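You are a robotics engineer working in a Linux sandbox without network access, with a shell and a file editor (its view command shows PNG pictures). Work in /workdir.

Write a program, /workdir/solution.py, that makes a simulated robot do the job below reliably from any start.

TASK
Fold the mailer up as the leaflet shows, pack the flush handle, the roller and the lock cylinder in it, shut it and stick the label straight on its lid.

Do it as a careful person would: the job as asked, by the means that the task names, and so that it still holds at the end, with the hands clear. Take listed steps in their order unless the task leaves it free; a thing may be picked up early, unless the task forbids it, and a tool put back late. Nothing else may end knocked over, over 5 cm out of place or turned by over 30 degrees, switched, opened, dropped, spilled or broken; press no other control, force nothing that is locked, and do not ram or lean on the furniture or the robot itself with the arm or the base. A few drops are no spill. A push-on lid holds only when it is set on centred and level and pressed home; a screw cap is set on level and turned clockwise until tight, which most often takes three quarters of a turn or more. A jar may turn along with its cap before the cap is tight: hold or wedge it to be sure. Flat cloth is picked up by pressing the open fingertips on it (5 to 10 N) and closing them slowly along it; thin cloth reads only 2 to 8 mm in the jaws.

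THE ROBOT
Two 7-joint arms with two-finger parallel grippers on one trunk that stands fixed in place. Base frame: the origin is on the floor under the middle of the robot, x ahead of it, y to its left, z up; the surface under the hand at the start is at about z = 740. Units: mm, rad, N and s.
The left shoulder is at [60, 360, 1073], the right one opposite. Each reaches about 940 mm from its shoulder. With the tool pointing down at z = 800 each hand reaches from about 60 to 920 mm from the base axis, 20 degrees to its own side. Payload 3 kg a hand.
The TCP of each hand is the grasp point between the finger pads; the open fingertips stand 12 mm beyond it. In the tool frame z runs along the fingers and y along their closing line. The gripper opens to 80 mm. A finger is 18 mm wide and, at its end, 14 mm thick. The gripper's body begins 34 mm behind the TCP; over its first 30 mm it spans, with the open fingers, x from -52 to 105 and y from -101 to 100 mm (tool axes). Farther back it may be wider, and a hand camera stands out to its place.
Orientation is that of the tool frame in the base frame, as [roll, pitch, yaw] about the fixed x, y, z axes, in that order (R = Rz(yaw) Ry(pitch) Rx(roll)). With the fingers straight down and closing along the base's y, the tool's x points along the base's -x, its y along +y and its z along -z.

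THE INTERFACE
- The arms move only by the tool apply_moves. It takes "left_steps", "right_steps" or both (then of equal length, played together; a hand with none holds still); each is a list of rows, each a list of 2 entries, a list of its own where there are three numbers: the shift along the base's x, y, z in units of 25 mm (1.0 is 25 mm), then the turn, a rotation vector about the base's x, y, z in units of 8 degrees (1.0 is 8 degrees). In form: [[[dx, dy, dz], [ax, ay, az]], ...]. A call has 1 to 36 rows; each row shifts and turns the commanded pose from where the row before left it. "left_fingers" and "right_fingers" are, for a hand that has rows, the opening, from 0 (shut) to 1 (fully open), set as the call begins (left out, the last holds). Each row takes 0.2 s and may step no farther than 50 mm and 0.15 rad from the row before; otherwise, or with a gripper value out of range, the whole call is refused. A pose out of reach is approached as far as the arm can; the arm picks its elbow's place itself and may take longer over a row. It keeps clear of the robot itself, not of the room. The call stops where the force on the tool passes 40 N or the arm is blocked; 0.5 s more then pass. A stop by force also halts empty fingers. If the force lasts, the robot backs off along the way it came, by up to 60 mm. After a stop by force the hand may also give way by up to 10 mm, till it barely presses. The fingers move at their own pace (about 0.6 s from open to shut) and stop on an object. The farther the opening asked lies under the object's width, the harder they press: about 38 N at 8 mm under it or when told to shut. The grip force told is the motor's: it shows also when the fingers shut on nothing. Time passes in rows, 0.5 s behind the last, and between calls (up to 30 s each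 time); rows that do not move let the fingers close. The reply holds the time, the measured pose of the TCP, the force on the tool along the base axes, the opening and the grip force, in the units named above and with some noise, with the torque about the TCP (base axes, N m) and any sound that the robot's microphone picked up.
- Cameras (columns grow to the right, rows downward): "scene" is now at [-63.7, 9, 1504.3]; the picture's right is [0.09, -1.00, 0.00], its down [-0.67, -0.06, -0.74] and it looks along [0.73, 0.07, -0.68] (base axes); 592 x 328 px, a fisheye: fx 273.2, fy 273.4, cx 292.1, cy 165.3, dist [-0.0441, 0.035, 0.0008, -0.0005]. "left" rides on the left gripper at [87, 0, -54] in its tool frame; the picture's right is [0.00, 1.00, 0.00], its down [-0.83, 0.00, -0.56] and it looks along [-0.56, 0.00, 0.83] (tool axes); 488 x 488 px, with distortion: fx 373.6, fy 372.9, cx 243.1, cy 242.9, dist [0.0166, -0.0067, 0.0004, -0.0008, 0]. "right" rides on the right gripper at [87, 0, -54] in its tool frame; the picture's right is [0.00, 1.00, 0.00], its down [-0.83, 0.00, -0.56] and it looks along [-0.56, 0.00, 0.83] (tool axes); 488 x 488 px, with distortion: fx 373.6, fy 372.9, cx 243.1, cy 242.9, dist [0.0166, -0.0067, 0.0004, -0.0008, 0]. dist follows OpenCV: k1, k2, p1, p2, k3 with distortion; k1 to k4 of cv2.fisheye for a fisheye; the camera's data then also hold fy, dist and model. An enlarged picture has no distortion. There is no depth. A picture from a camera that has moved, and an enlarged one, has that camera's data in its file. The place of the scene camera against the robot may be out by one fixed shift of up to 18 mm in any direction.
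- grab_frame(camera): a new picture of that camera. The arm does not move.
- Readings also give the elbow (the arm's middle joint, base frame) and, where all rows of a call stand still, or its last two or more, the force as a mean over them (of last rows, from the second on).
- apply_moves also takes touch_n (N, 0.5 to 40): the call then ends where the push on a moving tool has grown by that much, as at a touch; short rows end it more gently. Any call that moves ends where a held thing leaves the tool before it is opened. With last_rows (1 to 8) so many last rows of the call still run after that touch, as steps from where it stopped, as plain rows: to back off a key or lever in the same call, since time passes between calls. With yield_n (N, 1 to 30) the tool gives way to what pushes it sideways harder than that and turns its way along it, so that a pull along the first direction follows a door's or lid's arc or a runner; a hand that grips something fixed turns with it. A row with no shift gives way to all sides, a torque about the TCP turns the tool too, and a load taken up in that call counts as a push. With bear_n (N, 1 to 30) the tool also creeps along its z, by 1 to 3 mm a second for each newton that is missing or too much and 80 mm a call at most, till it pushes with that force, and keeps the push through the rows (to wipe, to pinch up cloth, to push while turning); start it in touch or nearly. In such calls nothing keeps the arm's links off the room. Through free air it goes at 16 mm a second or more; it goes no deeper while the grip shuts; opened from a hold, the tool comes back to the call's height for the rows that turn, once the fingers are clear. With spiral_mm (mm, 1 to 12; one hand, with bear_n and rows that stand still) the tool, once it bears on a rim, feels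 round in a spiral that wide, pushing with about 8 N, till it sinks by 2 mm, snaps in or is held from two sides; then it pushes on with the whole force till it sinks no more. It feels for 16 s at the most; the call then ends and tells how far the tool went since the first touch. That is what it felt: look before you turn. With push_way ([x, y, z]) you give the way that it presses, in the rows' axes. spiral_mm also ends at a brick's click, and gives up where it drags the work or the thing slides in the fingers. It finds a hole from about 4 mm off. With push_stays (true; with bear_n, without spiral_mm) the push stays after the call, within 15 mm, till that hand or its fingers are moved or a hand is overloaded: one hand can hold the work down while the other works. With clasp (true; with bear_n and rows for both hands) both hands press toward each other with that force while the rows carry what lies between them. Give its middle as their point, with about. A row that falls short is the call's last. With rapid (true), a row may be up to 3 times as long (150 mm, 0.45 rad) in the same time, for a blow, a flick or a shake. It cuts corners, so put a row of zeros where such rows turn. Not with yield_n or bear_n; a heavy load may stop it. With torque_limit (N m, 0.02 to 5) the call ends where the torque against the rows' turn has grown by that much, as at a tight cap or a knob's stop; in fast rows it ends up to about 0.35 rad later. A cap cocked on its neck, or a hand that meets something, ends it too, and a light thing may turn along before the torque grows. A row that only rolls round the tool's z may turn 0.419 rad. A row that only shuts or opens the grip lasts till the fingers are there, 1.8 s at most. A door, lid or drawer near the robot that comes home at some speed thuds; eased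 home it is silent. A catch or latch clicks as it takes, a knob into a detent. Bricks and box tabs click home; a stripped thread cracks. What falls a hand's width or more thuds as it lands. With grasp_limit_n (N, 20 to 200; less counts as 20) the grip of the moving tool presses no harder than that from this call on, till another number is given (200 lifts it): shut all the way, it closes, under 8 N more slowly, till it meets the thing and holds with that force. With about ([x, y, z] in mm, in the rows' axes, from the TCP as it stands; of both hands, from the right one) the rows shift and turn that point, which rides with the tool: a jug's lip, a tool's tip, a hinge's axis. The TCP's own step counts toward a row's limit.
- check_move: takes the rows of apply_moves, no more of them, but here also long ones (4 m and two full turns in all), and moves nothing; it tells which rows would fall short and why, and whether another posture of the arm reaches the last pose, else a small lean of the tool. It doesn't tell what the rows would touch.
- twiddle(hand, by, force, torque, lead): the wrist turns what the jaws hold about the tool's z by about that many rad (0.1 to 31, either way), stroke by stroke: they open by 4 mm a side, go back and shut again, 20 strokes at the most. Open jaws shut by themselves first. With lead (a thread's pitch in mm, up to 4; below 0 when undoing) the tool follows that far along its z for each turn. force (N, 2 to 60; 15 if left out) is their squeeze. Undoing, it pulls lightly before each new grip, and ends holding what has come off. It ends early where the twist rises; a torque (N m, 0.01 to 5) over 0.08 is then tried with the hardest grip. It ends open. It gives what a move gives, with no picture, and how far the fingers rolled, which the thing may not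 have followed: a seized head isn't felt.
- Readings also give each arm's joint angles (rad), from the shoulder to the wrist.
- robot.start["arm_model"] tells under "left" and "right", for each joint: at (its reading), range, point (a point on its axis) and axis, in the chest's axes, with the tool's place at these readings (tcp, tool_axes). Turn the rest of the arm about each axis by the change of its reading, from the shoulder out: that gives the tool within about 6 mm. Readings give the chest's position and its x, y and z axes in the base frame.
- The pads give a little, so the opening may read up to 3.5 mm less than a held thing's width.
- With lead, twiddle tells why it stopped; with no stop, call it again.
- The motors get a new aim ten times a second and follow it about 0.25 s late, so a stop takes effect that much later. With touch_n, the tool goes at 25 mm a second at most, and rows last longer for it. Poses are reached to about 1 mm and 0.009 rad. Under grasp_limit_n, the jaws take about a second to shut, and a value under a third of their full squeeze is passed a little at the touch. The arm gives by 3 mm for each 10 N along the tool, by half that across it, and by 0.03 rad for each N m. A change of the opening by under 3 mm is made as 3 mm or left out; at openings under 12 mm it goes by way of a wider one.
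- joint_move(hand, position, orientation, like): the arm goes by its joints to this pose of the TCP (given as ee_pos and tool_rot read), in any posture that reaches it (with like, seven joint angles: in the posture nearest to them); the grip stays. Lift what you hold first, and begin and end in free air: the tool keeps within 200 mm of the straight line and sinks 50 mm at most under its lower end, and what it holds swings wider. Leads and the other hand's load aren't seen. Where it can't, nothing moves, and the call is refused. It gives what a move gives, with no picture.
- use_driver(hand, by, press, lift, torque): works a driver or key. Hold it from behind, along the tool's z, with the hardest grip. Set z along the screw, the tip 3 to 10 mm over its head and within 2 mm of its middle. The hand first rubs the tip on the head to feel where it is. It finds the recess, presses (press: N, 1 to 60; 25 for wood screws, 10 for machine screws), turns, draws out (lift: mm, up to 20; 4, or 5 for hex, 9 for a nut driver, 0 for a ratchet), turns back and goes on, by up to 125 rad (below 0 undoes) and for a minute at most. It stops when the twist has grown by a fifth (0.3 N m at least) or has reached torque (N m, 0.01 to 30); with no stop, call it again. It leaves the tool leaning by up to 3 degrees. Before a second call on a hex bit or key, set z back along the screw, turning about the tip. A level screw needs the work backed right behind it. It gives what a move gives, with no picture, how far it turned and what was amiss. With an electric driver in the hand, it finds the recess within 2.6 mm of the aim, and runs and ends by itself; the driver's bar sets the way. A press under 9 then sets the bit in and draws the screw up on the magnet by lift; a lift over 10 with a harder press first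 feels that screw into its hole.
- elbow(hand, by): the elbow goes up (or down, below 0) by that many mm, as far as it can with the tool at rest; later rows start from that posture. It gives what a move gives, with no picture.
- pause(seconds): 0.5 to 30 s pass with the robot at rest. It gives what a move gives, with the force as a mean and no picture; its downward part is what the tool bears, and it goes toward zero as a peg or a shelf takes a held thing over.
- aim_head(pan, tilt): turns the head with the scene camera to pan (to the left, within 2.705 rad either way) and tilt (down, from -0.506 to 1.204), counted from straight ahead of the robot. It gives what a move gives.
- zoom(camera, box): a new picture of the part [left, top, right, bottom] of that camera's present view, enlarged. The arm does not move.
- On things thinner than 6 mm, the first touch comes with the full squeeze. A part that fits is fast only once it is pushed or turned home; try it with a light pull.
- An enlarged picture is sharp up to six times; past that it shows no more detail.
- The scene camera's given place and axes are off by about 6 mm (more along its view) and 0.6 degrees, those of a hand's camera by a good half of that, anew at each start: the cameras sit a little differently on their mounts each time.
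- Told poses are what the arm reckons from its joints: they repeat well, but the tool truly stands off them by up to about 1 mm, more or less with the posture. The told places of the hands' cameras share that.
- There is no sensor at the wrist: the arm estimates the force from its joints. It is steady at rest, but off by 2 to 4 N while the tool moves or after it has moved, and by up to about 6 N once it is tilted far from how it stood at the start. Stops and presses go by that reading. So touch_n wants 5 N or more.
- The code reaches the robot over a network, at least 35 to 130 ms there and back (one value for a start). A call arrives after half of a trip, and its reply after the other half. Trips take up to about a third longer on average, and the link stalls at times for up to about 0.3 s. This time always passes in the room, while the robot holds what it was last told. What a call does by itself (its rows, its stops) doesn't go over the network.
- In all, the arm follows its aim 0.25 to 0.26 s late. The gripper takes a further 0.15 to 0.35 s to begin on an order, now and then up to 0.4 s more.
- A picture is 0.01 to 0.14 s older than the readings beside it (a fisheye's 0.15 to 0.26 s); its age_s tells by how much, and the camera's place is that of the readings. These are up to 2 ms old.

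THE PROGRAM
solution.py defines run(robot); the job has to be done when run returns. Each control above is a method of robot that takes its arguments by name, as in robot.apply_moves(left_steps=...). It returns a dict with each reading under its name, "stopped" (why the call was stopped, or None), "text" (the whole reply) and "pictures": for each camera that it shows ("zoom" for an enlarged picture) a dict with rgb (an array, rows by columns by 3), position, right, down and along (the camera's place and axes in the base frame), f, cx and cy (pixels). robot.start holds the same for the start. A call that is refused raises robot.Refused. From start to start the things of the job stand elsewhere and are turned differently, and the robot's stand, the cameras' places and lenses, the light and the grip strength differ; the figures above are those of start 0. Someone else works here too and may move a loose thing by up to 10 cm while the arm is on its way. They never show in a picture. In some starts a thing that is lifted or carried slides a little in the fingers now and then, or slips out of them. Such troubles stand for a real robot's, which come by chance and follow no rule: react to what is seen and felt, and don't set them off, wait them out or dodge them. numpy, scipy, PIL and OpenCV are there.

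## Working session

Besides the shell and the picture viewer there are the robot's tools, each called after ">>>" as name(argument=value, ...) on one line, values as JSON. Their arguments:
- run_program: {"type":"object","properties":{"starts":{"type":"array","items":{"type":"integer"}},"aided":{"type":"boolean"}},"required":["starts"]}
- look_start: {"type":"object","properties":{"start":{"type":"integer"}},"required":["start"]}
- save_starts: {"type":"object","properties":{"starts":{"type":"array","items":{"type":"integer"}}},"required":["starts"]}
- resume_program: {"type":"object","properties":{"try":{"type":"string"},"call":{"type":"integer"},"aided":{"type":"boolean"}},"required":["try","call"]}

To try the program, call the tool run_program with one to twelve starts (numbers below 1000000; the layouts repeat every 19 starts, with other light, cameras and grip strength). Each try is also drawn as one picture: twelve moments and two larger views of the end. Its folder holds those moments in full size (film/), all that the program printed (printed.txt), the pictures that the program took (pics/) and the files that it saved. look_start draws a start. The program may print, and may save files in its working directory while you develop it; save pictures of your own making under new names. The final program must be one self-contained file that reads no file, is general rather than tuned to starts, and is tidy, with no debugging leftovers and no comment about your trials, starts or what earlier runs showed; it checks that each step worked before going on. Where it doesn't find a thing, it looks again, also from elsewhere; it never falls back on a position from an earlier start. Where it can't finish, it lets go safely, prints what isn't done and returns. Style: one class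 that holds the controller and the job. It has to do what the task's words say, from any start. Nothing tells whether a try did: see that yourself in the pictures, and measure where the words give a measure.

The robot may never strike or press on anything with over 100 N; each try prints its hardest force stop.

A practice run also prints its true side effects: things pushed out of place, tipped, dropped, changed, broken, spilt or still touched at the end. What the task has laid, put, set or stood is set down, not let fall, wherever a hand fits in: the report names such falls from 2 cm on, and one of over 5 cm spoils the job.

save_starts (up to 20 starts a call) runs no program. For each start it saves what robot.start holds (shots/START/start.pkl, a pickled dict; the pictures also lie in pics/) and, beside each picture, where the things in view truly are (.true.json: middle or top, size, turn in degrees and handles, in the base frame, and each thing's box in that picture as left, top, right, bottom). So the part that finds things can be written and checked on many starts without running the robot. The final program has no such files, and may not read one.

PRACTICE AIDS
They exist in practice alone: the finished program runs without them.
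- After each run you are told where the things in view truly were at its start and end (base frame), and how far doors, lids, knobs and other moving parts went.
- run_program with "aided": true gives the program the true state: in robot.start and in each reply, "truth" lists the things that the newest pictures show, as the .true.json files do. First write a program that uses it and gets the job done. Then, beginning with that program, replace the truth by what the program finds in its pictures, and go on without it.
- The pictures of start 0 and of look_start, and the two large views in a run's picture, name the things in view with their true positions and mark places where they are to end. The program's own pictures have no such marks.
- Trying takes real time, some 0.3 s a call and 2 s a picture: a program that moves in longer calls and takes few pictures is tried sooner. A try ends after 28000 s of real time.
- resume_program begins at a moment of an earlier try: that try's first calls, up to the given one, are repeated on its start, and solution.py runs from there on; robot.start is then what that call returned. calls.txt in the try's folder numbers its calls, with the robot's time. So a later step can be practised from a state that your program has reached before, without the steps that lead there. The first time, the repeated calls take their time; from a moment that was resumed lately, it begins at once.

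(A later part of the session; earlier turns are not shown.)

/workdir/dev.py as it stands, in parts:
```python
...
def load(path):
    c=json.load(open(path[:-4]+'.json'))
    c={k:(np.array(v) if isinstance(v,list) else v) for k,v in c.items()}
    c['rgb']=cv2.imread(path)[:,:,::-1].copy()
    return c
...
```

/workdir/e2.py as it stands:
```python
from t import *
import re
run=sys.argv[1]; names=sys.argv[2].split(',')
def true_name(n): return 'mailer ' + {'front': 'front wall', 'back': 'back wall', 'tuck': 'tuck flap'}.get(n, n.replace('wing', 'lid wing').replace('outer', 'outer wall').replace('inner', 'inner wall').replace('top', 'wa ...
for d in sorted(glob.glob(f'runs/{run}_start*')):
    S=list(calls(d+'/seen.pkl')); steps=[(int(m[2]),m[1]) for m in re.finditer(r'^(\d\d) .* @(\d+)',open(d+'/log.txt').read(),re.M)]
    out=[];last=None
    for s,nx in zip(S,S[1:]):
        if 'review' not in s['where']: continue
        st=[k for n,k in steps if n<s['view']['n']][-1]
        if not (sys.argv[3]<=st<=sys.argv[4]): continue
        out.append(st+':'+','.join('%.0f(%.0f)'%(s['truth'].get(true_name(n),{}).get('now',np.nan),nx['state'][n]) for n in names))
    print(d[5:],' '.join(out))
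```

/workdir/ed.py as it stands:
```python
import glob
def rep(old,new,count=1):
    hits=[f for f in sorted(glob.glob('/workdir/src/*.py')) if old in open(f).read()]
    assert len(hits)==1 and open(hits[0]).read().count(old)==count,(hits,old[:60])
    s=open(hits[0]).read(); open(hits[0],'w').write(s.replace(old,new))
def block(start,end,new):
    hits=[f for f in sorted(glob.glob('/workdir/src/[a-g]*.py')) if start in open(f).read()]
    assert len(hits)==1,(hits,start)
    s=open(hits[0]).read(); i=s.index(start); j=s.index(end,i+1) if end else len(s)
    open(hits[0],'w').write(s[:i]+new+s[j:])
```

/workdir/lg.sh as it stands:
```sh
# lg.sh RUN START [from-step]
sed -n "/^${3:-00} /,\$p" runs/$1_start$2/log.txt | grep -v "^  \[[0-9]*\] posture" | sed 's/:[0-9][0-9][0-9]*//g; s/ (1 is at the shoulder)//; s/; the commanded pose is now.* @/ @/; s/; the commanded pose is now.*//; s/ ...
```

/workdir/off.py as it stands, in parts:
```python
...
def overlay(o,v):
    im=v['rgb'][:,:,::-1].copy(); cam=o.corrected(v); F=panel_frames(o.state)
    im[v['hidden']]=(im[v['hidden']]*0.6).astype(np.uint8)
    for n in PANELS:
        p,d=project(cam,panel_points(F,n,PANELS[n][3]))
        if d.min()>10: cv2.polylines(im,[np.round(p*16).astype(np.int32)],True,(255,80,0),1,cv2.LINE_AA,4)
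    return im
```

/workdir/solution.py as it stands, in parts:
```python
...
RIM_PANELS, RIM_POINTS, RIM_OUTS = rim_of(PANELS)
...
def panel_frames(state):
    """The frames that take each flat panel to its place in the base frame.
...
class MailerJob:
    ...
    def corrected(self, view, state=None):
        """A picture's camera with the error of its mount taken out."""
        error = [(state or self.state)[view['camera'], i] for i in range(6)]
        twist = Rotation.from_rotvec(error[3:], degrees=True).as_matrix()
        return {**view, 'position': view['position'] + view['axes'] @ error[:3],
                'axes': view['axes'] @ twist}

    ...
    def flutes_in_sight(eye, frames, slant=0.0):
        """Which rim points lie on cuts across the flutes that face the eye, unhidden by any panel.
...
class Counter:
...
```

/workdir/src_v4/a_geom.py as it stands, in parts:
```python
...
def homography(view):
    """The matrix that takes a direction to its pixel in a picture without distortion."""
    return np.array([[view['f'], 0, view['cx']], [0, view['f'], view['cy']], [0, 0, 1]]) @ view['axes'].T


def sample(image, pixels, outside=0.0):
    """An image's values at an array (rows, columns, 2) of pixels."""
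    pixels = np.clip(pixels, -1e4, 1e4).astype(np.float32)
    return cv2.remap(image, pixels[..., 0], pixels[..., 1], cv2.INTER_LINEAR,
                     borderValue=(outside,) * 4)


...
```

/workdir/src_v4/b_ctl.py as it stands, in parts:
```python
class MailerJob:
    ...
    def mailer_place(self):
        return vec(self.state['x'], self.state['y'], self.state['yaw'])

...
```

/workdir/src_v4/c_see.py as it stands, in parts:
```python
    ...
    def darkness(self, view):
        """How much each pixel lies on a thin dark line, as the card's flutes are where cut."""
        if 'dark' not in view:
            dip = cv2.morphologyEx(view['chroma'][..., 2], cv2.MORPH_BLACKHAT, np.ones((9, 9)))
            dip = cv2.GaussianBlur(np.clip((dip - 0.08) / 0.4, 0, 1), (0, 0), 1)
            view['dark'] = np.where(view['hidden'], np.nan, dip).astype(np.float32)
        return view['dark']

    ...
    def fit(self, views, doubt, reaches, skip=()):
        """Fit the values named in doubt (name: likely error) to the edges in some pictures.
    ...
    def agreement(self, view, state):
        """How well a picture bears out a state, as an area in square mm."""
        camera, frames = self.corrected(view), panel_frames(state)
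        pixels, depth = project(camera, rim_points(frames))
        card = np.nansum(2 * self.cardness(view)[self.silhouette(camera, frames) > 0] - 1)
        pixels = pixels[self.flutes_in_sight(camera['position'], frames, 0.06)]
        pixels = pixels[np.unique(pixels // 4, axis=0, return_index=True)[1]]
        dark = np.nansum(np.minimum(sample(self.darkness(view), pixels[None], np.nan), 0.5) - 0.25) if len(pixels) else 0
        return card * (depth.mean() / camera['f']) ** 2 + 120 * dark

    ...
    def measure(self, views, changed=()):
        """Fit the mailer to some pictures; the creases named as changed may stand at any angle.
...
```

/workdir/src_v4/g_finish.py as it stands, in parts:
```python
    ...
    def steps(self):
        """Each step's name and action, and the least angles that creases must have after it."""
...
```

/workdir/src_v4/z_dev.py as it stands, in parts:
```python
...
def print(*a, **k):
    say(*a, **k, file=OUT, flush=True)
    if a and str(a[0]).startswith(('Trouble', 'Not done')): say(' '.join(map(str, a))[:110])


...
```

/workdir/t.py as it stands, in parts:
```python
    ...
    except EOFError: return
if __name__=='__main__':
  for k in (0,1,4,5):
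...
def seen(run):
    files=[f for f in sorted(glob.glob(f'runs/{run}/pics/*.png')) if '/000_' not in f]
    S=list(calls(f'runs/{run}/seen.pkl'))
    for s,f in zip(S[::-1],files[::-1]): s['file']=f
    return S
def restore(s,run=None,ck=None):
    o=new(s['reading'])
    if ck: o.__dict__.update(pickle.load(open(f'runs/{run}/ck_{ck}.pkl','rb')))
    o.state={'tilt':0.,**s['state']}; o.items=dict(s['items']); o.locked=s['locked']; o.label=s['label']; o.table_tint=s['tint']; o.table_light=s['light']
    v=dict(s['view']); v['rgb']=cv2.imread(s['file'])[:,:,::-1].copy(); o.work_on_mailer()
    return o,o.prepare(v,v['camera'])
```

```bash
cd /workdir
sed -i "s/if 'review' not in s\['where'\]: continue/if 'look' not in s['where']: continue/" e2.py; python3 e2.py 093 front 07 11; python3 e2.py 091 front 07 11; grep -h "front wall turns" -r runs/093_start33/*.txt | head -2; ls runs/093_start33
```

```text
093_start25 07:nan(73) 08:nan(84) 09:nan(83) 10:nan(82) 11:82(90) 11:nan(90)
093_start27 07:nan(74) 08:nan(56) 08:nan(56) 08:nan(84) 09:nan(82) 10:nan(81) 11:82(81) 11:nan(81) 11:nan(84) 11:nan(81) 11:nan(83) 11:68(83) 11:68(83)
093_start30 07:nan(74) 08:nan(84) 09:nan(83) 10:nan(82) 11:83(90) 11:nan(90)
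093_start33 07:nan(74) 08:nan(59) 08:nan(83) 09:nan(83) 10:nan(82) 11:83(90) 11:nan(90)
093_start35 07:nan(74) 08:nan(84) 09:nan(83) 10:nan(83) 11:83(90) 11:nan(90)
093_start36 07:nan(73) 08:nan(59) 08:nan(59) 08:nan(59) 08:nan(59) 08:nan(59) 08:nan(59) 08:nan(83) 09:nan(83) 10:nan(82) 11:82(90) 11:nan(90)
093_start37 07:nan(74) 08:nan(84) 09:nan(83) 10:nan(83) 11:83(90) 11:nan(90)
093_start38 07:nan(74) 08:nan(84) 09:nan(83) 10:nan(82) 11:83(90) 11:nan(90)
093_start41 
093_start42 07:nan(74) 08:nan(83) 09:nan(82) 10:nan(82) 11:82(90) 11:nan(90)
093_start47 07:nan(73) 08:nan(84) 09:nan(83) 10:nan(82) 11:83(90) 11:nan(90)
093_start50 07:nan(74) 08:nan(84) 09:nan(84) 10:nan(83) 11:83(90) 11:nan(90)
091_start19 07:nan(74) 08:nan(84) 09:nan(83) 10:nan(83) 11:83(90) 11:nan(90)
091_start20 07:nan(73) 08:nan(84) 09:nan(84) 10:nan(83) 11:83(90) 11:nan(90)
091_start21 07:nan(72) 08:nan(57) 08:nan(57) 08:nan(83) 09:nan(82) 10:nan(81) 11:82(90) 11:nan(90)
091_start22 07:nan(74) 08:nan(57) 08:nan(57) 08:nan(83) 09:nan(82) 10:nan(82) 11:82(90) 11:nan(90)
091_start23 07:nan(72) 08:nan(83) 09:nan(82) 10:nan(81) 11:82(90) 11:nan(90)
091_start24 07:nan(74) 08:nan(84) 09:nan(82) 10:nan(81) 11:82(90) 11:nan(90)
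091_start26 07:nan(74) 08:nan(84) 09:nan(84) 10:nan(84) 11:84(90) 11:nan(90)
091_start28 07:nan(74) 08:nan(84) 09:nan(83) 10:nan(83) 11:84(90) 11:nan(90)
091_start29 
091_start31 07:nan(75) 08:nan(85) 09:nan(84) 10:nan(84) 11:84(90) 11:nan(90)
091_start32 07:nan(74) 08:nan(84) 09:nan(83) 10:nan(82) 11:83(90) 11:nan(90)
091_start34 07:nan(74) 08:nan(84) 09:nan(83) 10:nan(82) 11:83(90) 11:nan(90)
calls.pkl
calls.txt
ck_00.pkl
ck_01.pkl
ck_02.pkl
ck_03.pkl
ck_04.pkl
ck_05.pkl
ck_06.pkl
ck_07.pkl
ck_08.pkl
ck_09.pkl
ck_10.pkl
ck_100.pkl
ck_11.pkl
ck_12.pkl
ck_13.pkl
ck_14.pkl
ck_15.pkl
ck_16.pkl
ck_17.pkl
ck_18.pkl
film
film.png
log.txt
pics
printed.txt
seen.pkl
solution.py
```

```bash
cd /workdir && cat > e4.py <<'EOF'
from t import *
ims=[]
for run,n in (('093_start27',227),('093_start36',None),('091_start22',None),('093_start30',217)):
    S=seen(run)
    s=[s for s in S if 'look' in s['where'] and s['state']['front']==84][0]
    o,v=restore(s,run,'08'); o.backdrop=pickle.load(open(f'runs/{run}/ck_08.pkl','rb'))['backdrop']
    mask,tp=o.backdrop; v['hidden']|=cv2.warpPerspective(mask, homography(v) @ np.linalg.inv(tp), v['hidden'].shape[::-1]) > 0
    o.fit([v],{'x': 5, 'y': 5, 'yaw': 2},(10,5),{'front','left front ear','right front ear'})
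    print(run,o.mailer_place(),{k:round(o.state[k]) for k in ('left front ear','right front ear')},{k:x.get('now') for k,x in s['truth'].items() if 'front' in k})
    print(' '.join('%d:%d'%(a,o.agreement(v,{**o.state,'front':a})-o.agreement(v,o.state)) for a in range(45,100,3)))
    a=overlay(o,v); o.state['front']=57; b=overlay(o,v)
    h=a.shape[0]
    ims.append(np.vstack([cv2.resize(x[h//2:],None,fx=1.3,fy=1.3)[:330,:640] if 0 else cv2.resize(x[h//2:],(620,260)) for x in (v['rgb'][:,:,::-1],a,b,cv2.cvtColor(np.uint8(np.nan_to_num(o.darkness(v),nan=.3)*255),cv2.COLOR_GRAY2BGR))]))
cv2.imwrite('v.png',np.hstack(ims[:2]+ims[3:]))
EOF
python3 e4.py
```

```text
093_start27 [459.55 -26.95 -89.91] {'left front ear': 0, 'right front ear': -1} {'mailer right front ear': -1.0}
45:-4143 48:-3658 51:-3106 54:-662 57:346 60:-1476 63:-1469 66:-1463 69:-1456 72:-1447 75:-1429 78:-1312 81:-697 84:0 87:-1277 90:-1363 93:-1321 96:-1300 99:-1279
093_start36 [414.45 -23.4  -90.35] {'left front ear': 0, 'right front ear': 0} {}
45:-4252 48:-3699 51:-3211 54:-2689 57:-291 60:504 63:-1306 66:-1299 69:-1299 72:-1290 75:-1278 78:-1174 81:-391 84:0 87:-1030 90:-1019 93:-1118 96:-1097 99:-1073
091_start22 [465.3  -21.53 -91.64] {'left front ear': 0, 'right front ear': 1} {}
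45:-3874 48:-3444 51:-2933 54:-599 57:422 60:-1270 63:-1398 66:-1392 69:-1387 72:-1377 75:-1363 78:-1233 81:-489 84:0 87:-1183 90:-1285 93:-1269 96:-1248 99:-1225
093_start30 [438.14 -23.54 -89.53] {'left front ear': 0, 'right front ear': 0} {'mailer right front ear': -1.0}
45:-5221 48:-4669 51:-4151 54:-3364 57:-622 60:-547 63:-2339 66:-2333 69:-2328 72:-2320 75:-2309 78:-2194 81:-1830 84:0 87:-2095 90:-2191 93:-2212 96:-2186 99:-2162
```

View /workdir/v.png

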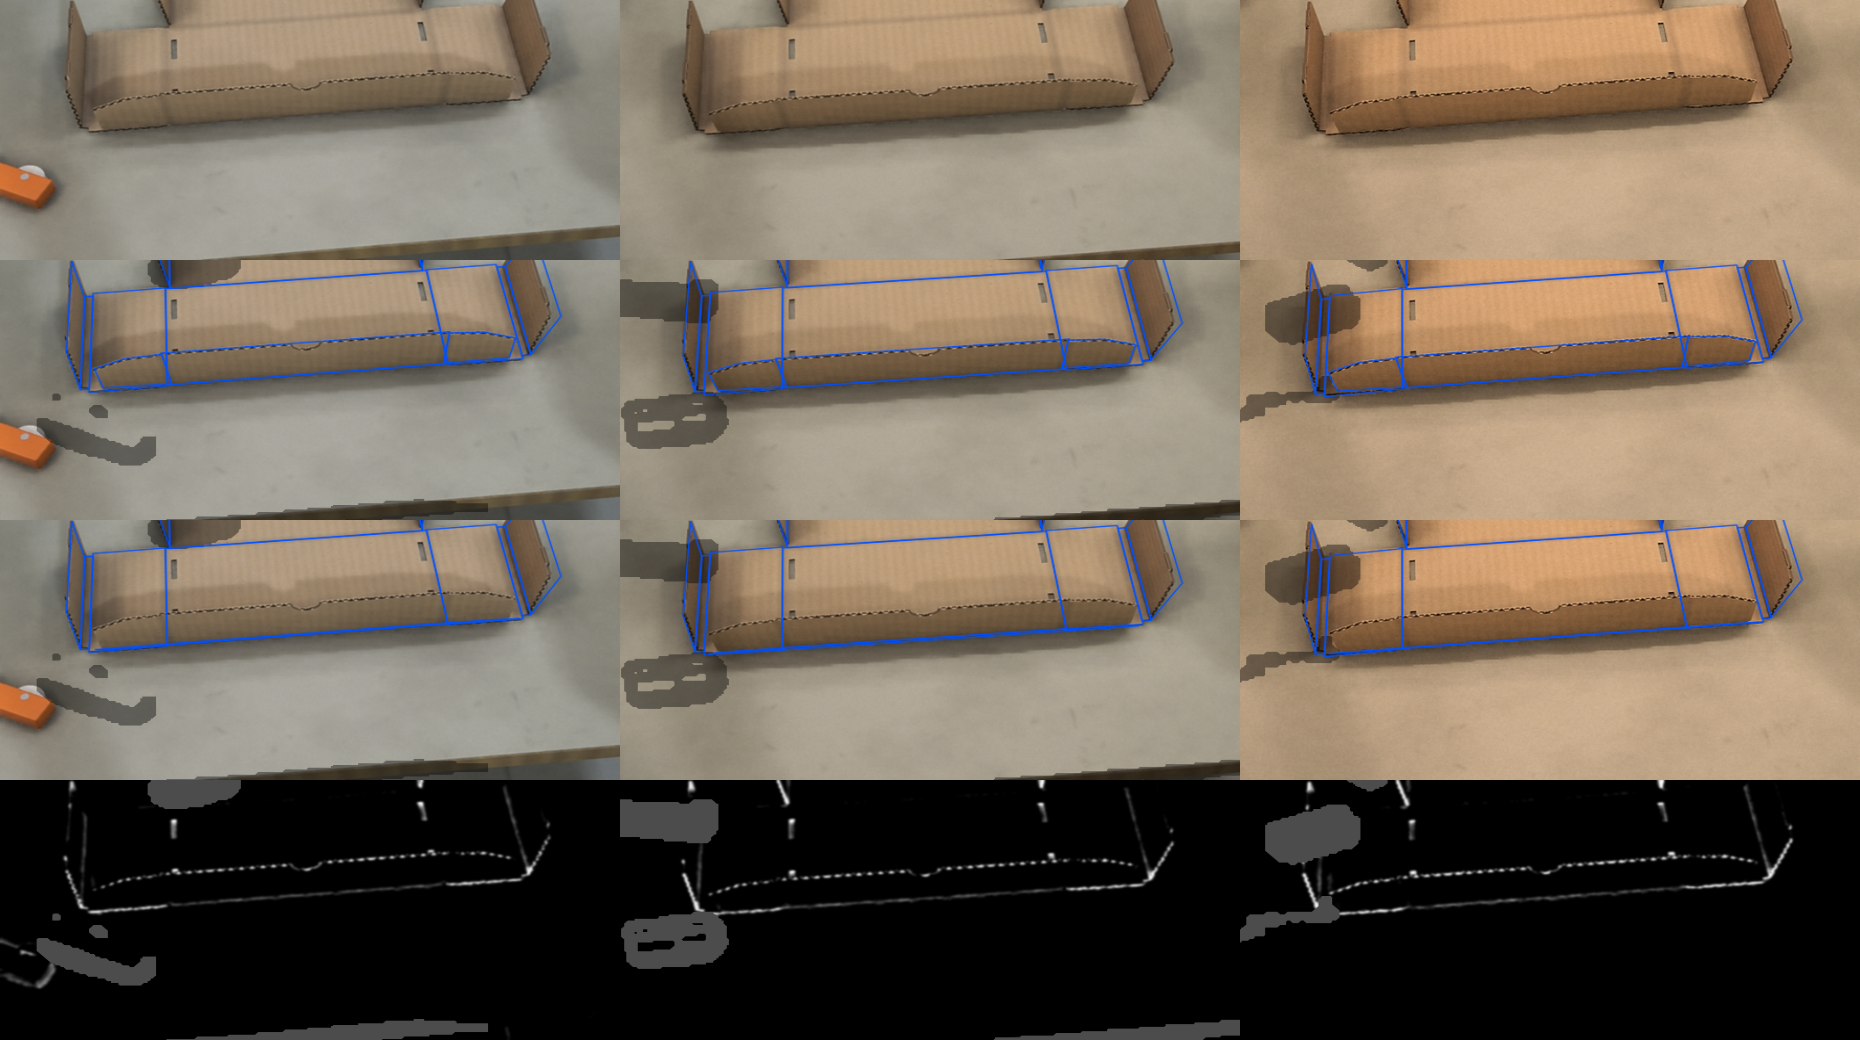

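```bash
cd /workdir && cat >> e4.py <<'EOF'
import collections
for a in (51,54,57,60,63,84):
    F=panel_frames({**o.state,'front':a}); eye=o.corrected(v)['position']
    print(a,collections.Counter(RIM_PANELS[o.flutes_in_sight(eye,F,0.06)].tolist()))
EOF
python3 e4.py | tail -6; grep -n "0.06" runs/093_start27/solution.py | head
```

```text
51 Counter({'front': 41, 'left inner': 11, 'right inner': 11, 'left back ear': 10, 'left front ear': 10, 'right back ear': 10, 'right front ear': 10, 'left wing': 3, 'right wing': 3, 'base': 2, 'right outer': 2, 'left outer': 1, 'left top': 1, 'right top': 1})
54 Counter({'front': 41, 'left inner': 11, 'right inner': 11, 'left back ear': 10, 'left front ear': 10, 'right back ear': 10, 'right front ear': 10, 'left wing': 3, 'right wing': 3, 'base': 2, 'left top': 1, 'right outer': 1, 'right top': 1})
57 Counter({'left outer': 11, 'left inner': 11, 'right outer': 11, 'right inner': 11, 'left back ear': 10, 'right back ear': 10, 'left wing': 3, 'right wing': 3, 'base': 2, 'left top': 1, 'right top': 1})
60 Counter({'left outer': 11, 'left inner': 11, 'right outer': 11, 'right inner': 11, 'left back ear': 10, 'right back ear': 10, 'left wing': 3, 'right wing': 3, 'base': 2, 'left top': 1, 'right top': 1})
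63 Counter({'front': 41, 'left outer': 11, 'left inner': 11, 'right outer': 11, 'right inner': 11, 'left back ear': 10, 'left front ear': 10, 'right back ear': 10, 'right front ear': 10, 'left wing': 3, 'right wing': 3, 'base': 2, 'left top': 1, 'right top': 1})
84 Counter({'front': 41, 'left outer': 11, 'left inner': 11, 'right outer': 11, 'right inner': 11, 'left back ear': 10, 'left front ear': 10, 'right back ear': 10, 'right front ear': 10, 'left wing': 3, 'right wing': 3, 'base': 2, 'left top': 1, 'right top': 1})
818:        pixels = pixels[self.flutes_in_sight(camera['position'], frames, 0.06)]
1361:            self.move(poses(way[1:last + 1], 2), step=10, spin=0.06, wait=1)
```

```bash
cd /workdir && cat > e5.py <<'EOF'
from t import *
import re
from multiprocessing import Pool
def true_name(n): return 'mailer ' + {'front': 'front wall', 'back': 'back wall', 'tuck': 'tuck flap'}.get(n, n.replace('wing', 'lid wing').replace('outer', 'outer wall').replace('inner', 'inner wall').replace('top', 'wall top'))
def one(d):
    run=d[5:]; S=seen(run); steps=[(int(m[2]),m[1]) for m in re.finditer(r'^(\d\d) .* @(\d+)',open(d+'/log.txt').read(),re.M)]
    out=[]; cnt=0
    for i,s in enumerate(S):
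        if 'look' not in s['where'] or 'file' not in s: continue
        st=[k for n,k in steps if n<s['view']['n']][-1]
        if st<'02': continue
        o,v=restore(s,run,st); o.backdrop=pickle.load(open(f'{d}/ck_{st}.pkl','rb'))['backdrop']
        mask,tp=o.backdrop; v['hidden']|=cv2.warpPerspective(mask, homography(v) @ np.linalg.inv(tp), v['hidden'].shape[::-1]) > 0
        goals=o.steps()[int(st)][2]
        changed=[n for n in goals if n not in o.locked]
        if s['state']['back']==26 and st=='11': changed=['back']
        if not changed: continue
        T=dict(s['truth']); more=[]
        if 'lid' in goals and S[i-1]['view']['camera']=='left': more=[restore(S[i-1])[1]]; T={**S[i-1]['truth'],**T}
        before=dict(o.state); sh=o.measure([v,*more],changed); cnt+=1
        for n in changed:
            t=T.get(true_name(n),{}).get('now')
            if abs(o.state[n]-(before[n] if t is None else t))>(12 if 'inner' in n or 'top' in n else 6): out.append('%s[%d] %s est %.0f prior %.0f true %s'%(st,s['view']['n'],n,o.state[n],before[n],t))
    return run,cnt,out
if __name__=='__main__':
    ds=[d for r in sys.argv[1:] for d in sorted(glob.glob(f'runs/{r}_start*'))]
    for run,cnt,out in Pool(8).map(one,ds): print(run,cnt,'; '.join(out))
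EOF
nproc; time OMP_NUM_THREADS=1 python3 e5.py 091 093
python3 - <<'EOF'
from ed import *
rep("""        dark = np.nansum(np.minimum(sample(self.darkness(view), pixels[None], np.nan), 0.5) - 0.25) if len(pixels) else 0
""","""        if 'near dark' not in view:
            view['near dark'] = cv2.dilate(np.nan_to_num(self.darkness(view), nan=0.25), np.ones((5, 5)))
        dark = (np.minimum(sample(view['near dark'], pixels[None], 0.25), 0.5) - 0.25).sum() if len(pixels) else 0
""")
EOF
OMP_NUM_THREADS=1 python3 e5.py 091 093
```

```text
2
091_start19 19 20[640] lid est 9 prior 40 true None
091_start20 17 
091_start21 19 08[215] front est 57 prior 84 true None
091_start22 19 08[232] front est 57 prior 84 true None; 08[254] front est 57 prior 84 true None
091_start23 15 08[217] front est 57 prior 84 true None
091_start24 17 
091_start26 18 20[526] lid est 0 prior 40 true 6.4; 20[527] lid est 8 prior 0 true None; 20[528] lid est 8 prior 40 true None
091_start28 19 
091_start29 0 
091_start31 16 
091_start32 17 
091_start34 19 20[481] lid est 15 prior 40 true None
093_start25 15 
093_start27 19 08[227] front est 56 prior 84 true None; 11[347] back est 46 prior 90 true None; 11[356] back est 29 prior 46 true None; 11[356] right outer est 27 prior 50 true 51.3; 11[356] right top est -1 prior 40 true 38.7; 11[357] right outer est 30 prior 27 true 51.3; 11[373] tilt est 39 prior 1 true None; 11[373] back est 108 prior 44 true 42.3; 11[373] right outer est 105 prior 52 true None; 11[374] back est 108 prior 108 true 42.3; 11[375] tilt est 1 prior 39 true None; 11[375] back est 94 prior 44 true 42.3; 11[375] right outer est 19 prior 52 true None
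093_start30 16 
093_start33 14 08[215] front est 59 prior 84 true None; 08[217] front est 83 prior 59 true None
093_start35 18 03[145] left inner est 39 prior -1 true None
093_start36 21 08[218] front est 59 prior 84 true None; 08[240] front est 59 prior 84 true None; 08[262] front est 59 prior 84 true None
093_start37 15 
093_start38 15 02[112] right inner est 100 prior 88 true None
093_start41 0 
093_start42 15 
093_start47 18 
093_start50 15 
091_start19 19 20[640] lid est 9 prior 40 true None
091_start20 17 
091_start21 19 08[217] front est 83 prior 57 true None
091_start22 19 08[234] front est 83 prior 57 true None; 20[537] lid est 14 prior 40 true 6.4; 20[550] lid est 14 prior 40 true 6.4; 20[563] lid est 14 prior 40 true 6.4
091_start23 15 
091_start24 17 
091_start26 18 20[526] lid est 0 prior 40 true 6.4; 20[527] lid est 8 prior 0 true None; 20[528] lid est 8 prior 40 true None
091_start28 19 
091_start29 0 
091_start31 16 
091_start32 17 
091_start34 19 20[479] lid est 14 prior 40 true 6.4; 20[481] lid est 15 prior 40 true None
093_start25 15 
093_start27 19 08[229] front est 83 prior 56 true None; 11[347] back est 46 prior 90 true None; 11[356] back est 30 prior 46 true None; 11[356] right outer est 25 prior 50 true 51.3; 11[356] right top est 5 prior 40 true 38.7; 11[357] right outer est 30 prior 27 true 51.3; 11[373] tilt est 39 prior 1 true None; 11[373] back est 108 prior 44 true 42.3; 11[373] right outer est 105 prior 52 true None; 11[374] back est 108 prior 108 true 42.3; 11[375] tilt est 0 prior 39 true None; 11[375] back est 95 prior 44 true 42.3; 11[375] right outer est 19 prior 52 true None
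093_start30 16 
093_start33 14 08[217] front est 83 prior 59 true None
093_start35 18 03[145] left inner est 39 prior -1 true None
093_start36 21 08[220] front est 83 prior 59 true None; 08[242] front est 83 prior 59 true None; 08[264] front est 83 prior 59 true None
093_start37 15 
093_start38 15 02[112] right inner est 100 prior 88 true None
093_start41 0 
093_start42 15 
093_start47 18 
093_start50 15 
real	1m39.860s
user	3m14.200s
sys	0m1.843s
```

```bash
cd /workdir && python3 - <<'EOF'
from ed import *
rep("nan=0.25), np.ones((5, 5)))","nan=0.25), np.ones((3, 3)))")
EOF
sed -i 's/Pool(8)/Pool(2)/' e5.py; OMP_NUM_THREADS=1 python3 e5.py 091 093 | grep -v " [0-9]* $" | cut -c1-260
cat >> e4.py <<'EOF'
EOF
python3 e4.py | head -8
```

```text
091_start19 19 20[640] lid est 9 prior 40 true None
091_start21 19 08[217] front est 83 prior 57 true None
091_start22 19 08[234] front est 83 prior 57 true None; 20[537] lid est 14 prior 40 true 6.4; 20[550] lid est 14 prior 40 true 6.4; 20[563] lid est 14 prior 40 true 6.4
091_start26 18 20[526] lid est 0 prior 40 true 6.4; 20[527] lid est 8 prior 0 true None; 20[528] lid est 8 prior 40 true None
091_start34 19 20[479] lid est 14 prior 40 true 6.4; 20[481] lid est 15 prior 40 true None
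093_start27 19 08[229] front est 83 prior 56 true None; 11[347] back est 46 prior 90 true None; 11[356] back est 30 prior 46 true None; 11[356] right outer est 25 prior 50 true 51.3; 11[356] right top est 5 prior 40 true 38.7; 11[357] right outer est 30 prior 
093_start33 14 08[217] front est 83 prior 59 true None
093_start35 18 03[145] left inner est 39 prior -1 true None
093_start36 21 08[220] front est 83 prior 59 true None; 08[242] front est 83 prior 59 true None; 08[264] front est 83 prior 59 true None
093_start38 15 02[112] right inner est 100 prior 88 true None
093_start27 [459.55 -26.95 -89.91] {'left front ear': 0, 'right front ear': -1} {'mailer right front ear': -1.0}
45:-5327 48:-4842 51:-4237 54:-1857 57:-835 60:-2638 63:-2651 66:-2645 69:-2637 72:-2629 75:-2583 78:-2437 81:-440 84:0 87:-2276 90:-2538 93:-2502 96:-2482 99:-2461
093_start36 [414.45 -23.4  -90.35] {'left front ear': 0, 'right front ear': 0} {}
45:-5521 48:-4998 51:-4510 54:-3926 57:-1611 60:-731 63:-2529 66:-2532 69:-2534 72:-2526 75:-2505 78:-2319 81:-167 84:0 87:-2165 90:-2238 93:-2338 96:-2334 99:-2310
091_start22 [465.3  -21.53 -91.64] {'left front ear': 0, 'right front ear': 1} {}
45:-5150 48:-4720 51:-4134 54:-1875 57:-810 60:-2427 63:-2630 66:-2624 69:-2620 72:-2611 75:-2569 78:-2362 81:-295 84:0 87:-2294 90:-2493 93:-2502 96:-2481 99:-2458
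093_start30 [438.14 -23.54 -89.53] {'left front ear': 0, 'right front ear': 0} {'mailer right front ear': -1.0}
45:-5965 48:-5399 51:-4906 54:-3541 57:-1287 60:-1213 63:-2978 66:-2997 69:-2991 72:-2985 75:-2964 78:-2787 81:-1289 84:0 87:-2388 90:-2771 93:-2872 96:-2846 99:-2824
```

```bash
cd /workdir && sh lg.sh 093 36 21; sh lg.sh 093 33 16;  sh lg.sh 093 38 21; sh lg.sh 093 33 01 | head -30
```

```text
21 sticking the label on @575 t=1232 cpu=35
  [576] label 60.5 None (array([388.1, 107.7,  75. ]), -72.0, 0, 'rel 23') 
  [577] label 75.0 [ 480.6 -426.6  288. ] ([480.0, -429.0, 815.0], -72.0, 0, 'rel 23') mine 22.6
  [589] look 0.78 moved[-0.1  2.4 -0.3] err[ 0.4 -1.3  0.4]  
  hold (25, -1)
  [591] REFUSED joint_move it found no way there; nothing moved
  [592] unreachable right: row 5, 6, 7, 8, 9, 10, 11, 12, 13, 14 (row 5: joint 3, 7 at its end; short by 97.0 mm a
  [593] REFUSED joint_move it found no way there; nothing moved
  [594] unreachable right: row 5, 6, 7, 8, 9, 10, 11, 12, 13, 14 (row 5: joint 3, 7 at its end; short by 97.0 mm a
  [595] REFUSED joint_move it found no way there; nothing moved
  [596] unreachable right: row 5, 6, 7, 8, 9, 10, 11, 12, 13, 14 (row 5: joint 3, 7 at its end; short by 97.0 mm a
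  [597] REFUSED joint_move it found no way there; nothing moved
  [598] unreachable right: row 5, 6, 7, 8, 9, 10, 11, 12, 13, 14 (row 5: joint 3, 7 at its end; short by 97.0 mm a
  [598] suit right -23.07 False [411. -53. 919.] lay_label < lay_label
  [599] ! right hand out of reach, approached as far as the arm can: row 14 (row 14: joint 3, 7 at its end; short by 25.0 mm and 0.105 rad) travel < lay_label < lay_label < put_label_on
  [599] raised at travel < lay_label < lay_label < put_label_on
Trouble in sticking the label on: a hand fell short of its way
  [602] look 0.67 moved[-0.4  1.3 -0.4] err[ 0.5 -0.   0.4]  
  hold (25, -1)
  [603] REFUSED joint_move it found no way there; nothing moved
  [604] unreachable right: row 5, 6, 7, 8, 9, 10, 11, 12, 13, 14 (row 5: joint 3, 7 at its end; short by 96.0 mm a
  [605] REFUSED joint_move it found no way there; nothing moved
  [606] unreachable right: row 5, 6, 7, 8, 9, 10, 11, 12, 13, 14 (row 5: joint 3, 7 at its end; short by 96.0 mm a
  [607] REFUSED joint_move it found no way there; nothing moved
  [608] unreachable right: row 5, 6, 7, 8, 9, 10, 11, 12, 13, 14 (row 5: joint 3, 7 at its end; short by 96.0 mm a
  [609] REFUSED joint_move it found no way there; nothing moved
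  [610] unreachable right: row 5, 6, 7, 8, 9, 10, 11, 12, 13, 14 (row 5: joint 3, 7 at its end; short by 96.0 mm a
  [610] suit right -22.05 False [411. -52. 919.] lay_label < lay_label
  [611] ! right hand out of reach, approached as far as the arm can: row 14 (row 14: joint 3, 7 at its end; short by 22.0 mm and 0.087 rad) travel < lay_label < lay_label < put_label_on
  [611] raised at travel < lay_label < lay_label < put_label_on
Trouble in sticking the label on: a hand fell short of its way
  [614] look 0.70 moved[-0.5  0.  -0.4] err[ 0.3 -2.1  0.5]  
  hold (25, -1)
  [615] REFUSED joint_move it found no way there; nothing moved
  [616] unreachable right: row 5, 6, 7, 8, 9, 10, 11, 12, 13, 14 (row 5: joint 3, 7 at its end; short by 88.0 mm a
  [617] REFUSED joint_move it found no way there; nothing moved
  [618] unreachable right: row 5, 6, 7, 8, 9, 10, 11, 12, 13, 14 (row 5: joint 3, 7 at its end; short by 88.0 mm a
  [619] REFUSED joint_move it found no way there; nothing moved
  [620] unreachable right: row 5, 6, 7, 8, 9, 10, 11, 12, 13, 14 (row 5: joint 3, 7 at its end; short by 88.0 mm a
  [621] REFUSED joint_move it found no way there; nothing moved
  [622] unreachable right: row 5, 6, 7, 8, 9, 10, 11, 12, 13, 14 (row 5: joint 3, 7 at its end; short by 88.0 mm a
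  [622] suit right -12.67 False [411. -54. 919.] lay_label < lay_label
  [623] ! right hand out of reach, approached as far as the arm can: row 14 (row 14: joint 3, 7 at its end; short by 21.0 mm and 0.087 rad) travel < lay_label < lay_label < put_label_on
  [623] raised at travel < lay_label < lay_label < put_label_on
Trouble in sticking the label on: a hand fell short of its way
  [626] look 0.69 moved[-0.3  2.1 -0.5] err[0.4 0.5 0.4]  
  hold (25, -1)
  [627] REFUSED joint_move it found no way there; nothing moved
  [628] unreachable right: row 5, 6, 7, 8, 9, 10, 11, 12, 13, 14 (row 5: joint 3, 7 at its end; short by 97.0 mm a
  [629] REFUSED joint_move it found no way there; nothing moved
  [630] unreachable right: row 5, 6, 7, 8, 9, 10, 11, 12, 13, 14 (row 5: joint 3, 7 at its end; short by 97.0 mm a
  [631] REFUSED joint_move it found no way there; nothing moved
  [632] unreachable right: row 5, 6, 7, 8, 9, 10, 11, 12, 13, 14 (row 5: joint 3, 7 at its end; short by 97.0 mm a
  [633] REFUSED joint_move it found no way there; nothing moved
  [634] unreachable right: row 5, 6, 7, 8, 9, 10, 11, 12, 13, 14 (row 5: joint 3, 7 at its end; short by 97.0 mm a
  [634] suit right -12.39 False [411. -51. 919.] lay_label < lay_label
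  [635] ! right hand out of reach, approached as far as the arm can: row 14 (row 14: joint 3, 7 at its end; short by 25.0 mm and 0.105 rad) travel < lay_label < lay_label < put_label_on
  [635] raised at travel < lay_label < lay_label < put_label_on
Trouble in sticking the label on: a hand fell short of its way
Not done: sticking the label on, pressing the label down
end @638 t=1294
16 packing the flush handle @400 t=900 cpu=24
  [413] STOP stopped in row 7 (left hand): the force on the tool changed by as much as was asked; the c @ set_down < pack
        l p[-53.   6.  39.] e[  0.2   0.  -48.1] F[ 2. -0.  0.] o31.6 q[-0.6  1.1  1.2  2.4 -1.7  0.9 -0.1]
  [419] in_tray flush handle True (array([-37.3,   8. ,  11. ]), 0, -1)
  [421] look 0.85 moved[-0.2  1.2  0.1] err[ 0.5 -1.3 -0.1]  
17 packing the roller @421 t=932 cpu=25
  [440] in_tray roller True (array([65.3,  9.7, 11. ]), 0, -86)
  [442] look 0.85 moved[-0.5 -1.7  0.1] err[ 0.5 -1.   0.2]  Router=90(+0)
18 packing the lock cylinder @442 t=964 cpu=26
  [442] aside lock cylinder [312.3 197.1  59. ] [268.  35.  90.] 35
  [467] NOT unmoved [ 418.5   -9.  -103.8] [433.0, -7.0, -112.0] unmoved < pack
  [467] raised at pack
Trouble in packing the lock cylinder: the mailer has been moved
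  [469] STOP stopped in row 4 (left hand): the force on the tool changed by as much as was asked; the c @ set_down < get_clear
        l p[  -7. -159.   16.] e[ -1.3   0.1 -30.5] F[ 2. -0. -1.] o59.9 q[-0.3  0.8  1.   2.6 -1.5  0.7  2. ]
  [473] look 0.83 moved[14.5  2.  -8.2] err[ 0.6 -1.   0.2]  
  [476] in_tray lock cylinder False (array([  22.2, -173.8,    7. ]), 8, 21)
  [479] locate lock cylinder [266.7  34.1  84.2] changed 5 err [ 2.7 -1.9] -5
  [481] locate lock cylinder [269.   34.8  88.7] changed 5 err [ 5.  -1.2] -0
  [487] NOT unmoved [ 433.6   -8.  -111.8] [449.0, -8.0, -121.0] unmoved < pack
  [487] raised at pack
Trouble in packing the lock cylinder: the mailer has been moved
  [493] look 0.86 moved[15.4  0.  -9.2] err[ 1.1 -0.9 -0. ]  
  [496] in_tray lock cylinder False (array([  56.4, -180.9,    7. ]), 8, 30)
  [501] locate lock cylinder [268.9  35.8  94.3] changed 6 err [ 2.9 -0.2] 5
  [502] ease left 0.42 [-0.4  0.8  1.1  2.6 -1.4  0.7  2. ] pick < pack
  [503] ease left 0.13 [-0.4  0.9  1.1  2.6 -1.5  0.7  2.1] pick < pack
  [507] NOT unmoved [ 450.1   -8.9 -121. ] [468.0, -11.0, -131.0] unmoved < pack
  [507] raised at pack
Trouble in packing the lock cylinder: the mailer has been moved
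  [509] ease left 0.15 [-0.4  0.9  1.1  2.6 -1.5  0.7  2.1] set_down < get_clear
  [513] look 0.88 moved[ 17.9  -2.1 -10. ] err[ 1.1 -1.4 -0.6]  
  [516] in_tray lock cylinder False (array([  97.9, -183.3,    7. ]), 8, 45)
  [519] locate lock cylinder [263.7  35.7  92.6] changed 5 err [-3.3 -0.3] -0
  [527] NOT unmoved [ 469.1  -12.4 -131.6] [486.0, -15.0, -140.0] unmoved < pack
  [527] raised at pack
Trouble in packing the lock cylinder: the mailer has been moved
Not done: packing the lock cylinder, raising the lid, shutting the lid, sticking the label on, pressing the label down
end @533 t=1115
21 sticking the label on @513 t=1113 cpu=28
  [514] label 60.5 None (array([375.1, -39.3,  75. ]), -96.0, 0, 'rel -3') 
  [515] label 75.0 [ 360.3 -404.1  263.4] ([359.0, -407.0, 815.0], -96.0, 0, 'rel -3') mine -3.3
  [517] suit right 0.50 True [ 326. -433.  851.] suit < peel_label < put_label_on
  [518] suit right 0.50 True [ 326. -433.  851.] peel_label < put_label_on
  [527] look 0.84 moved[1.  1.8 0.3] err[-0.8 -0.4 -0.3]  Rtop=85(+5)
  hold (45, -1)
  [536] label 60.5 [428.1 -57.5 267.2] (array([24. , 11.2, 60. ]), -93.0, 2, 'rel -1') mine 0.6
  [539] look 0.61 moved[1.8 2.4 1.3] err[-0.8 -0.9  0.3]  
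22 pressing the label down @539 t=1166 cpu=33
  [540] label 60.5 [428.  -57.5 267.3] (array([25.8,  9.6, 60. ]), -93.0, 2, 'rel -1') mine -1.0
  [545] STOP stopped in row 36 (right hand): the force on the tool passed its limit at 40 N (the readin @ press_label
        r p[ 25. -10.  73.] e[  0.2 -53.6 -32.5] F[ 0. -2.  0.] o23.7 q[-0.6  0.8  1.2  2.4 -1.2  0.8  1.5]
  [545] raised at press_label
Trouble in pressing the label down: stopped in row 36 (right hand): the force on the tool passed its limit at 40 N (the readings are from after the stop)
  [551] look 0.62 moved[ 0.8  1.9 -0.3] err[-0.4 -1.5  0.4]  
  [552] label 60.5 [428.2 -57.1 267.3] (array([25.2,  9.2, 60. ]), -93.0, 2, 'rel -1') mine -1.1
  [557] STOP stopped in row 9 (right hand): the force on the tool passed its limit at 40 N (the reading @ press_label
        r p[ 26. -29.  72.] e[  0.2 -18.3   2.9] F[ 0. -4.  1.] o23.7 q[-0.6  0.8  1.2  2.4 -1.2  0.8  1.6]
  [557] raised at press_label
Trouble in pressing the label down: stopped in row 9 (right hand): the force on the tool passed its limit at 40 N (the readings are from after the stop)
  [561] look 0.67 moved[ 0.4  1.5 -0.4] err[-0.5 -0.9  0.4]  
  [562] label 60.5 [428.4 -57.1 267.3] (array([25.9,  9.3, 60. ]), -93.0, 2, 'rel -1') mine -1.1
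  [567] STOP stopped in row 9 (right hand): the force on the tool passed its limit at 40 N (the reading @ press_label
        r p[ 27. -27.  72.] e[  1.2 -17.    2.9] F[ 1. -2.  3.] o23.7 q[-0.6  0.8  1.2  2.4 -1.2  0.8  1.6]
  [567] raised at press_label
Trouble in pressing the label down: stopped in row 9 (right hand): the force on the tool passed its limit at 40 N (the readings are from after the stop)
  [571] look 0.62 moved[ 1.5  0.9 -0.4] err[-0.8 -0.8  0.4]  
  [572] label 60.5 [429.  -56.4 267.3] (array([25. ,  8.6, 60. ]), -93.0, 2, 'rel -1') mine -1.1
  [579] look 0.62 moved[ 0.8  0.8 -0.4] err[-0.8 -0.9  0.4]  
end @579 t=1255
01 making room @20 t=29 cpu=2
  [21] label 75.0 [ 405.8 -479.3  290.5] ([406.0, -482.0, 815.0], -69.0, 0, 'rel 25') mine 25.1
  edge 228.0 start [ 374.8 -122.2  -94.6] stage [ 382.  -60. -100.] work [422. -10. -90.] 4
  [25] aside flush handle [552.8 144.5  83.8] [688. 170. 120.] 0
  [39] aside roller [325.3 178.8  44.5] [748. 200. 120.] 0
  [42] suit left 0.46 True [325. 179. 857.] pick < set_aside
  [55] aside lock cylinder [437.7 209.3 124.1] [308. 200.  60.] 0
  [56] suit left 0.49 True [438. 209. 857.] pick < set_aside
  [58] locate lock cylinder [432.8 209.  124.4] changed 5 err [-3.2 -3. ] 0
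  [60] locate lock cylinder [434.7 209.5 129.8] changed 5 err [-1.3 -2.5] 6
  [69] locate lock cylinder [312.3 197.1  59. ] changed 5 err [ 4.3 -2.9] -0
  [71] look 0.96 moved[-0.8  0.2  0.6] err[ 0.8 -0.  -0.6]  
  cages 4 [(3, {'left': ((-1, -1), 0), 'right': ((1, 1), 315)})]
  [74] suit right 0.65 True [ 439. -304.  812.] suit < <genexpr> < slide_blank < make_room
  [77] suit right 0.65 True [ 439. -304.  812.] slide_blank
  [87] look 0.95 moved[ 1. -1.  1.] err[ 0.3 -0.6 -0.3]  
  [88] look 0.93 moved[-0.3  0.6  0.3] err[-0.2 -0.8 -0.3]  
02 creasing the right inner wall @88 t=133 cpu=11
  [89] suit right 0.22 True [ 340. -320.  765.] raise_flap
  [91] ease right 0.17 [ 0.2  0.2  0.   3.   0.1 -0.1  0.3] travel < raise_flap
  [93] ease right 0.33 [ 0.1  0.3  0.   3.   0.1 -0.1  0.3] raise_flap
  [94] ease right 0.39 [ 0.1  0.3  0.   3.   0.1 -0.1  0.3] raise_flap
  [95] ease right 0.16 [ 0.2  0.1  0.   3.   0.1 -0.   0.3] raise_flap
  [96] ease right 0.35 [ 0.1  0.3  0.   3.   0.1 -0.1  0.3] raise_flap
  [97] ease right 0.41 [ 0.2  0.3  0.   3.   0.1 -0.1  0.3] raise_flap
  [98] ease right 0.29 [ 0.4  0.1 -0.   3.   0.1  0.1  0.4] raise_flap
  [101] ease right 0.30 [ 0.4  0.1 -0.   3.   0.1  0.1  0.5] raise_flap
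  [102] ease right -0.07 [ 0.5 -0.2 -0.3  3.  -0.2  0.3  0.6] raise_flap
  [106] look 0.91 moved[ 0.2 -4.2  0.3] err[-0.2 -1.3  0. ]  Rtop=8(-3) Rinner=92(+3)
03 creasing the left inner wall @106 t=176 cpu=12
```

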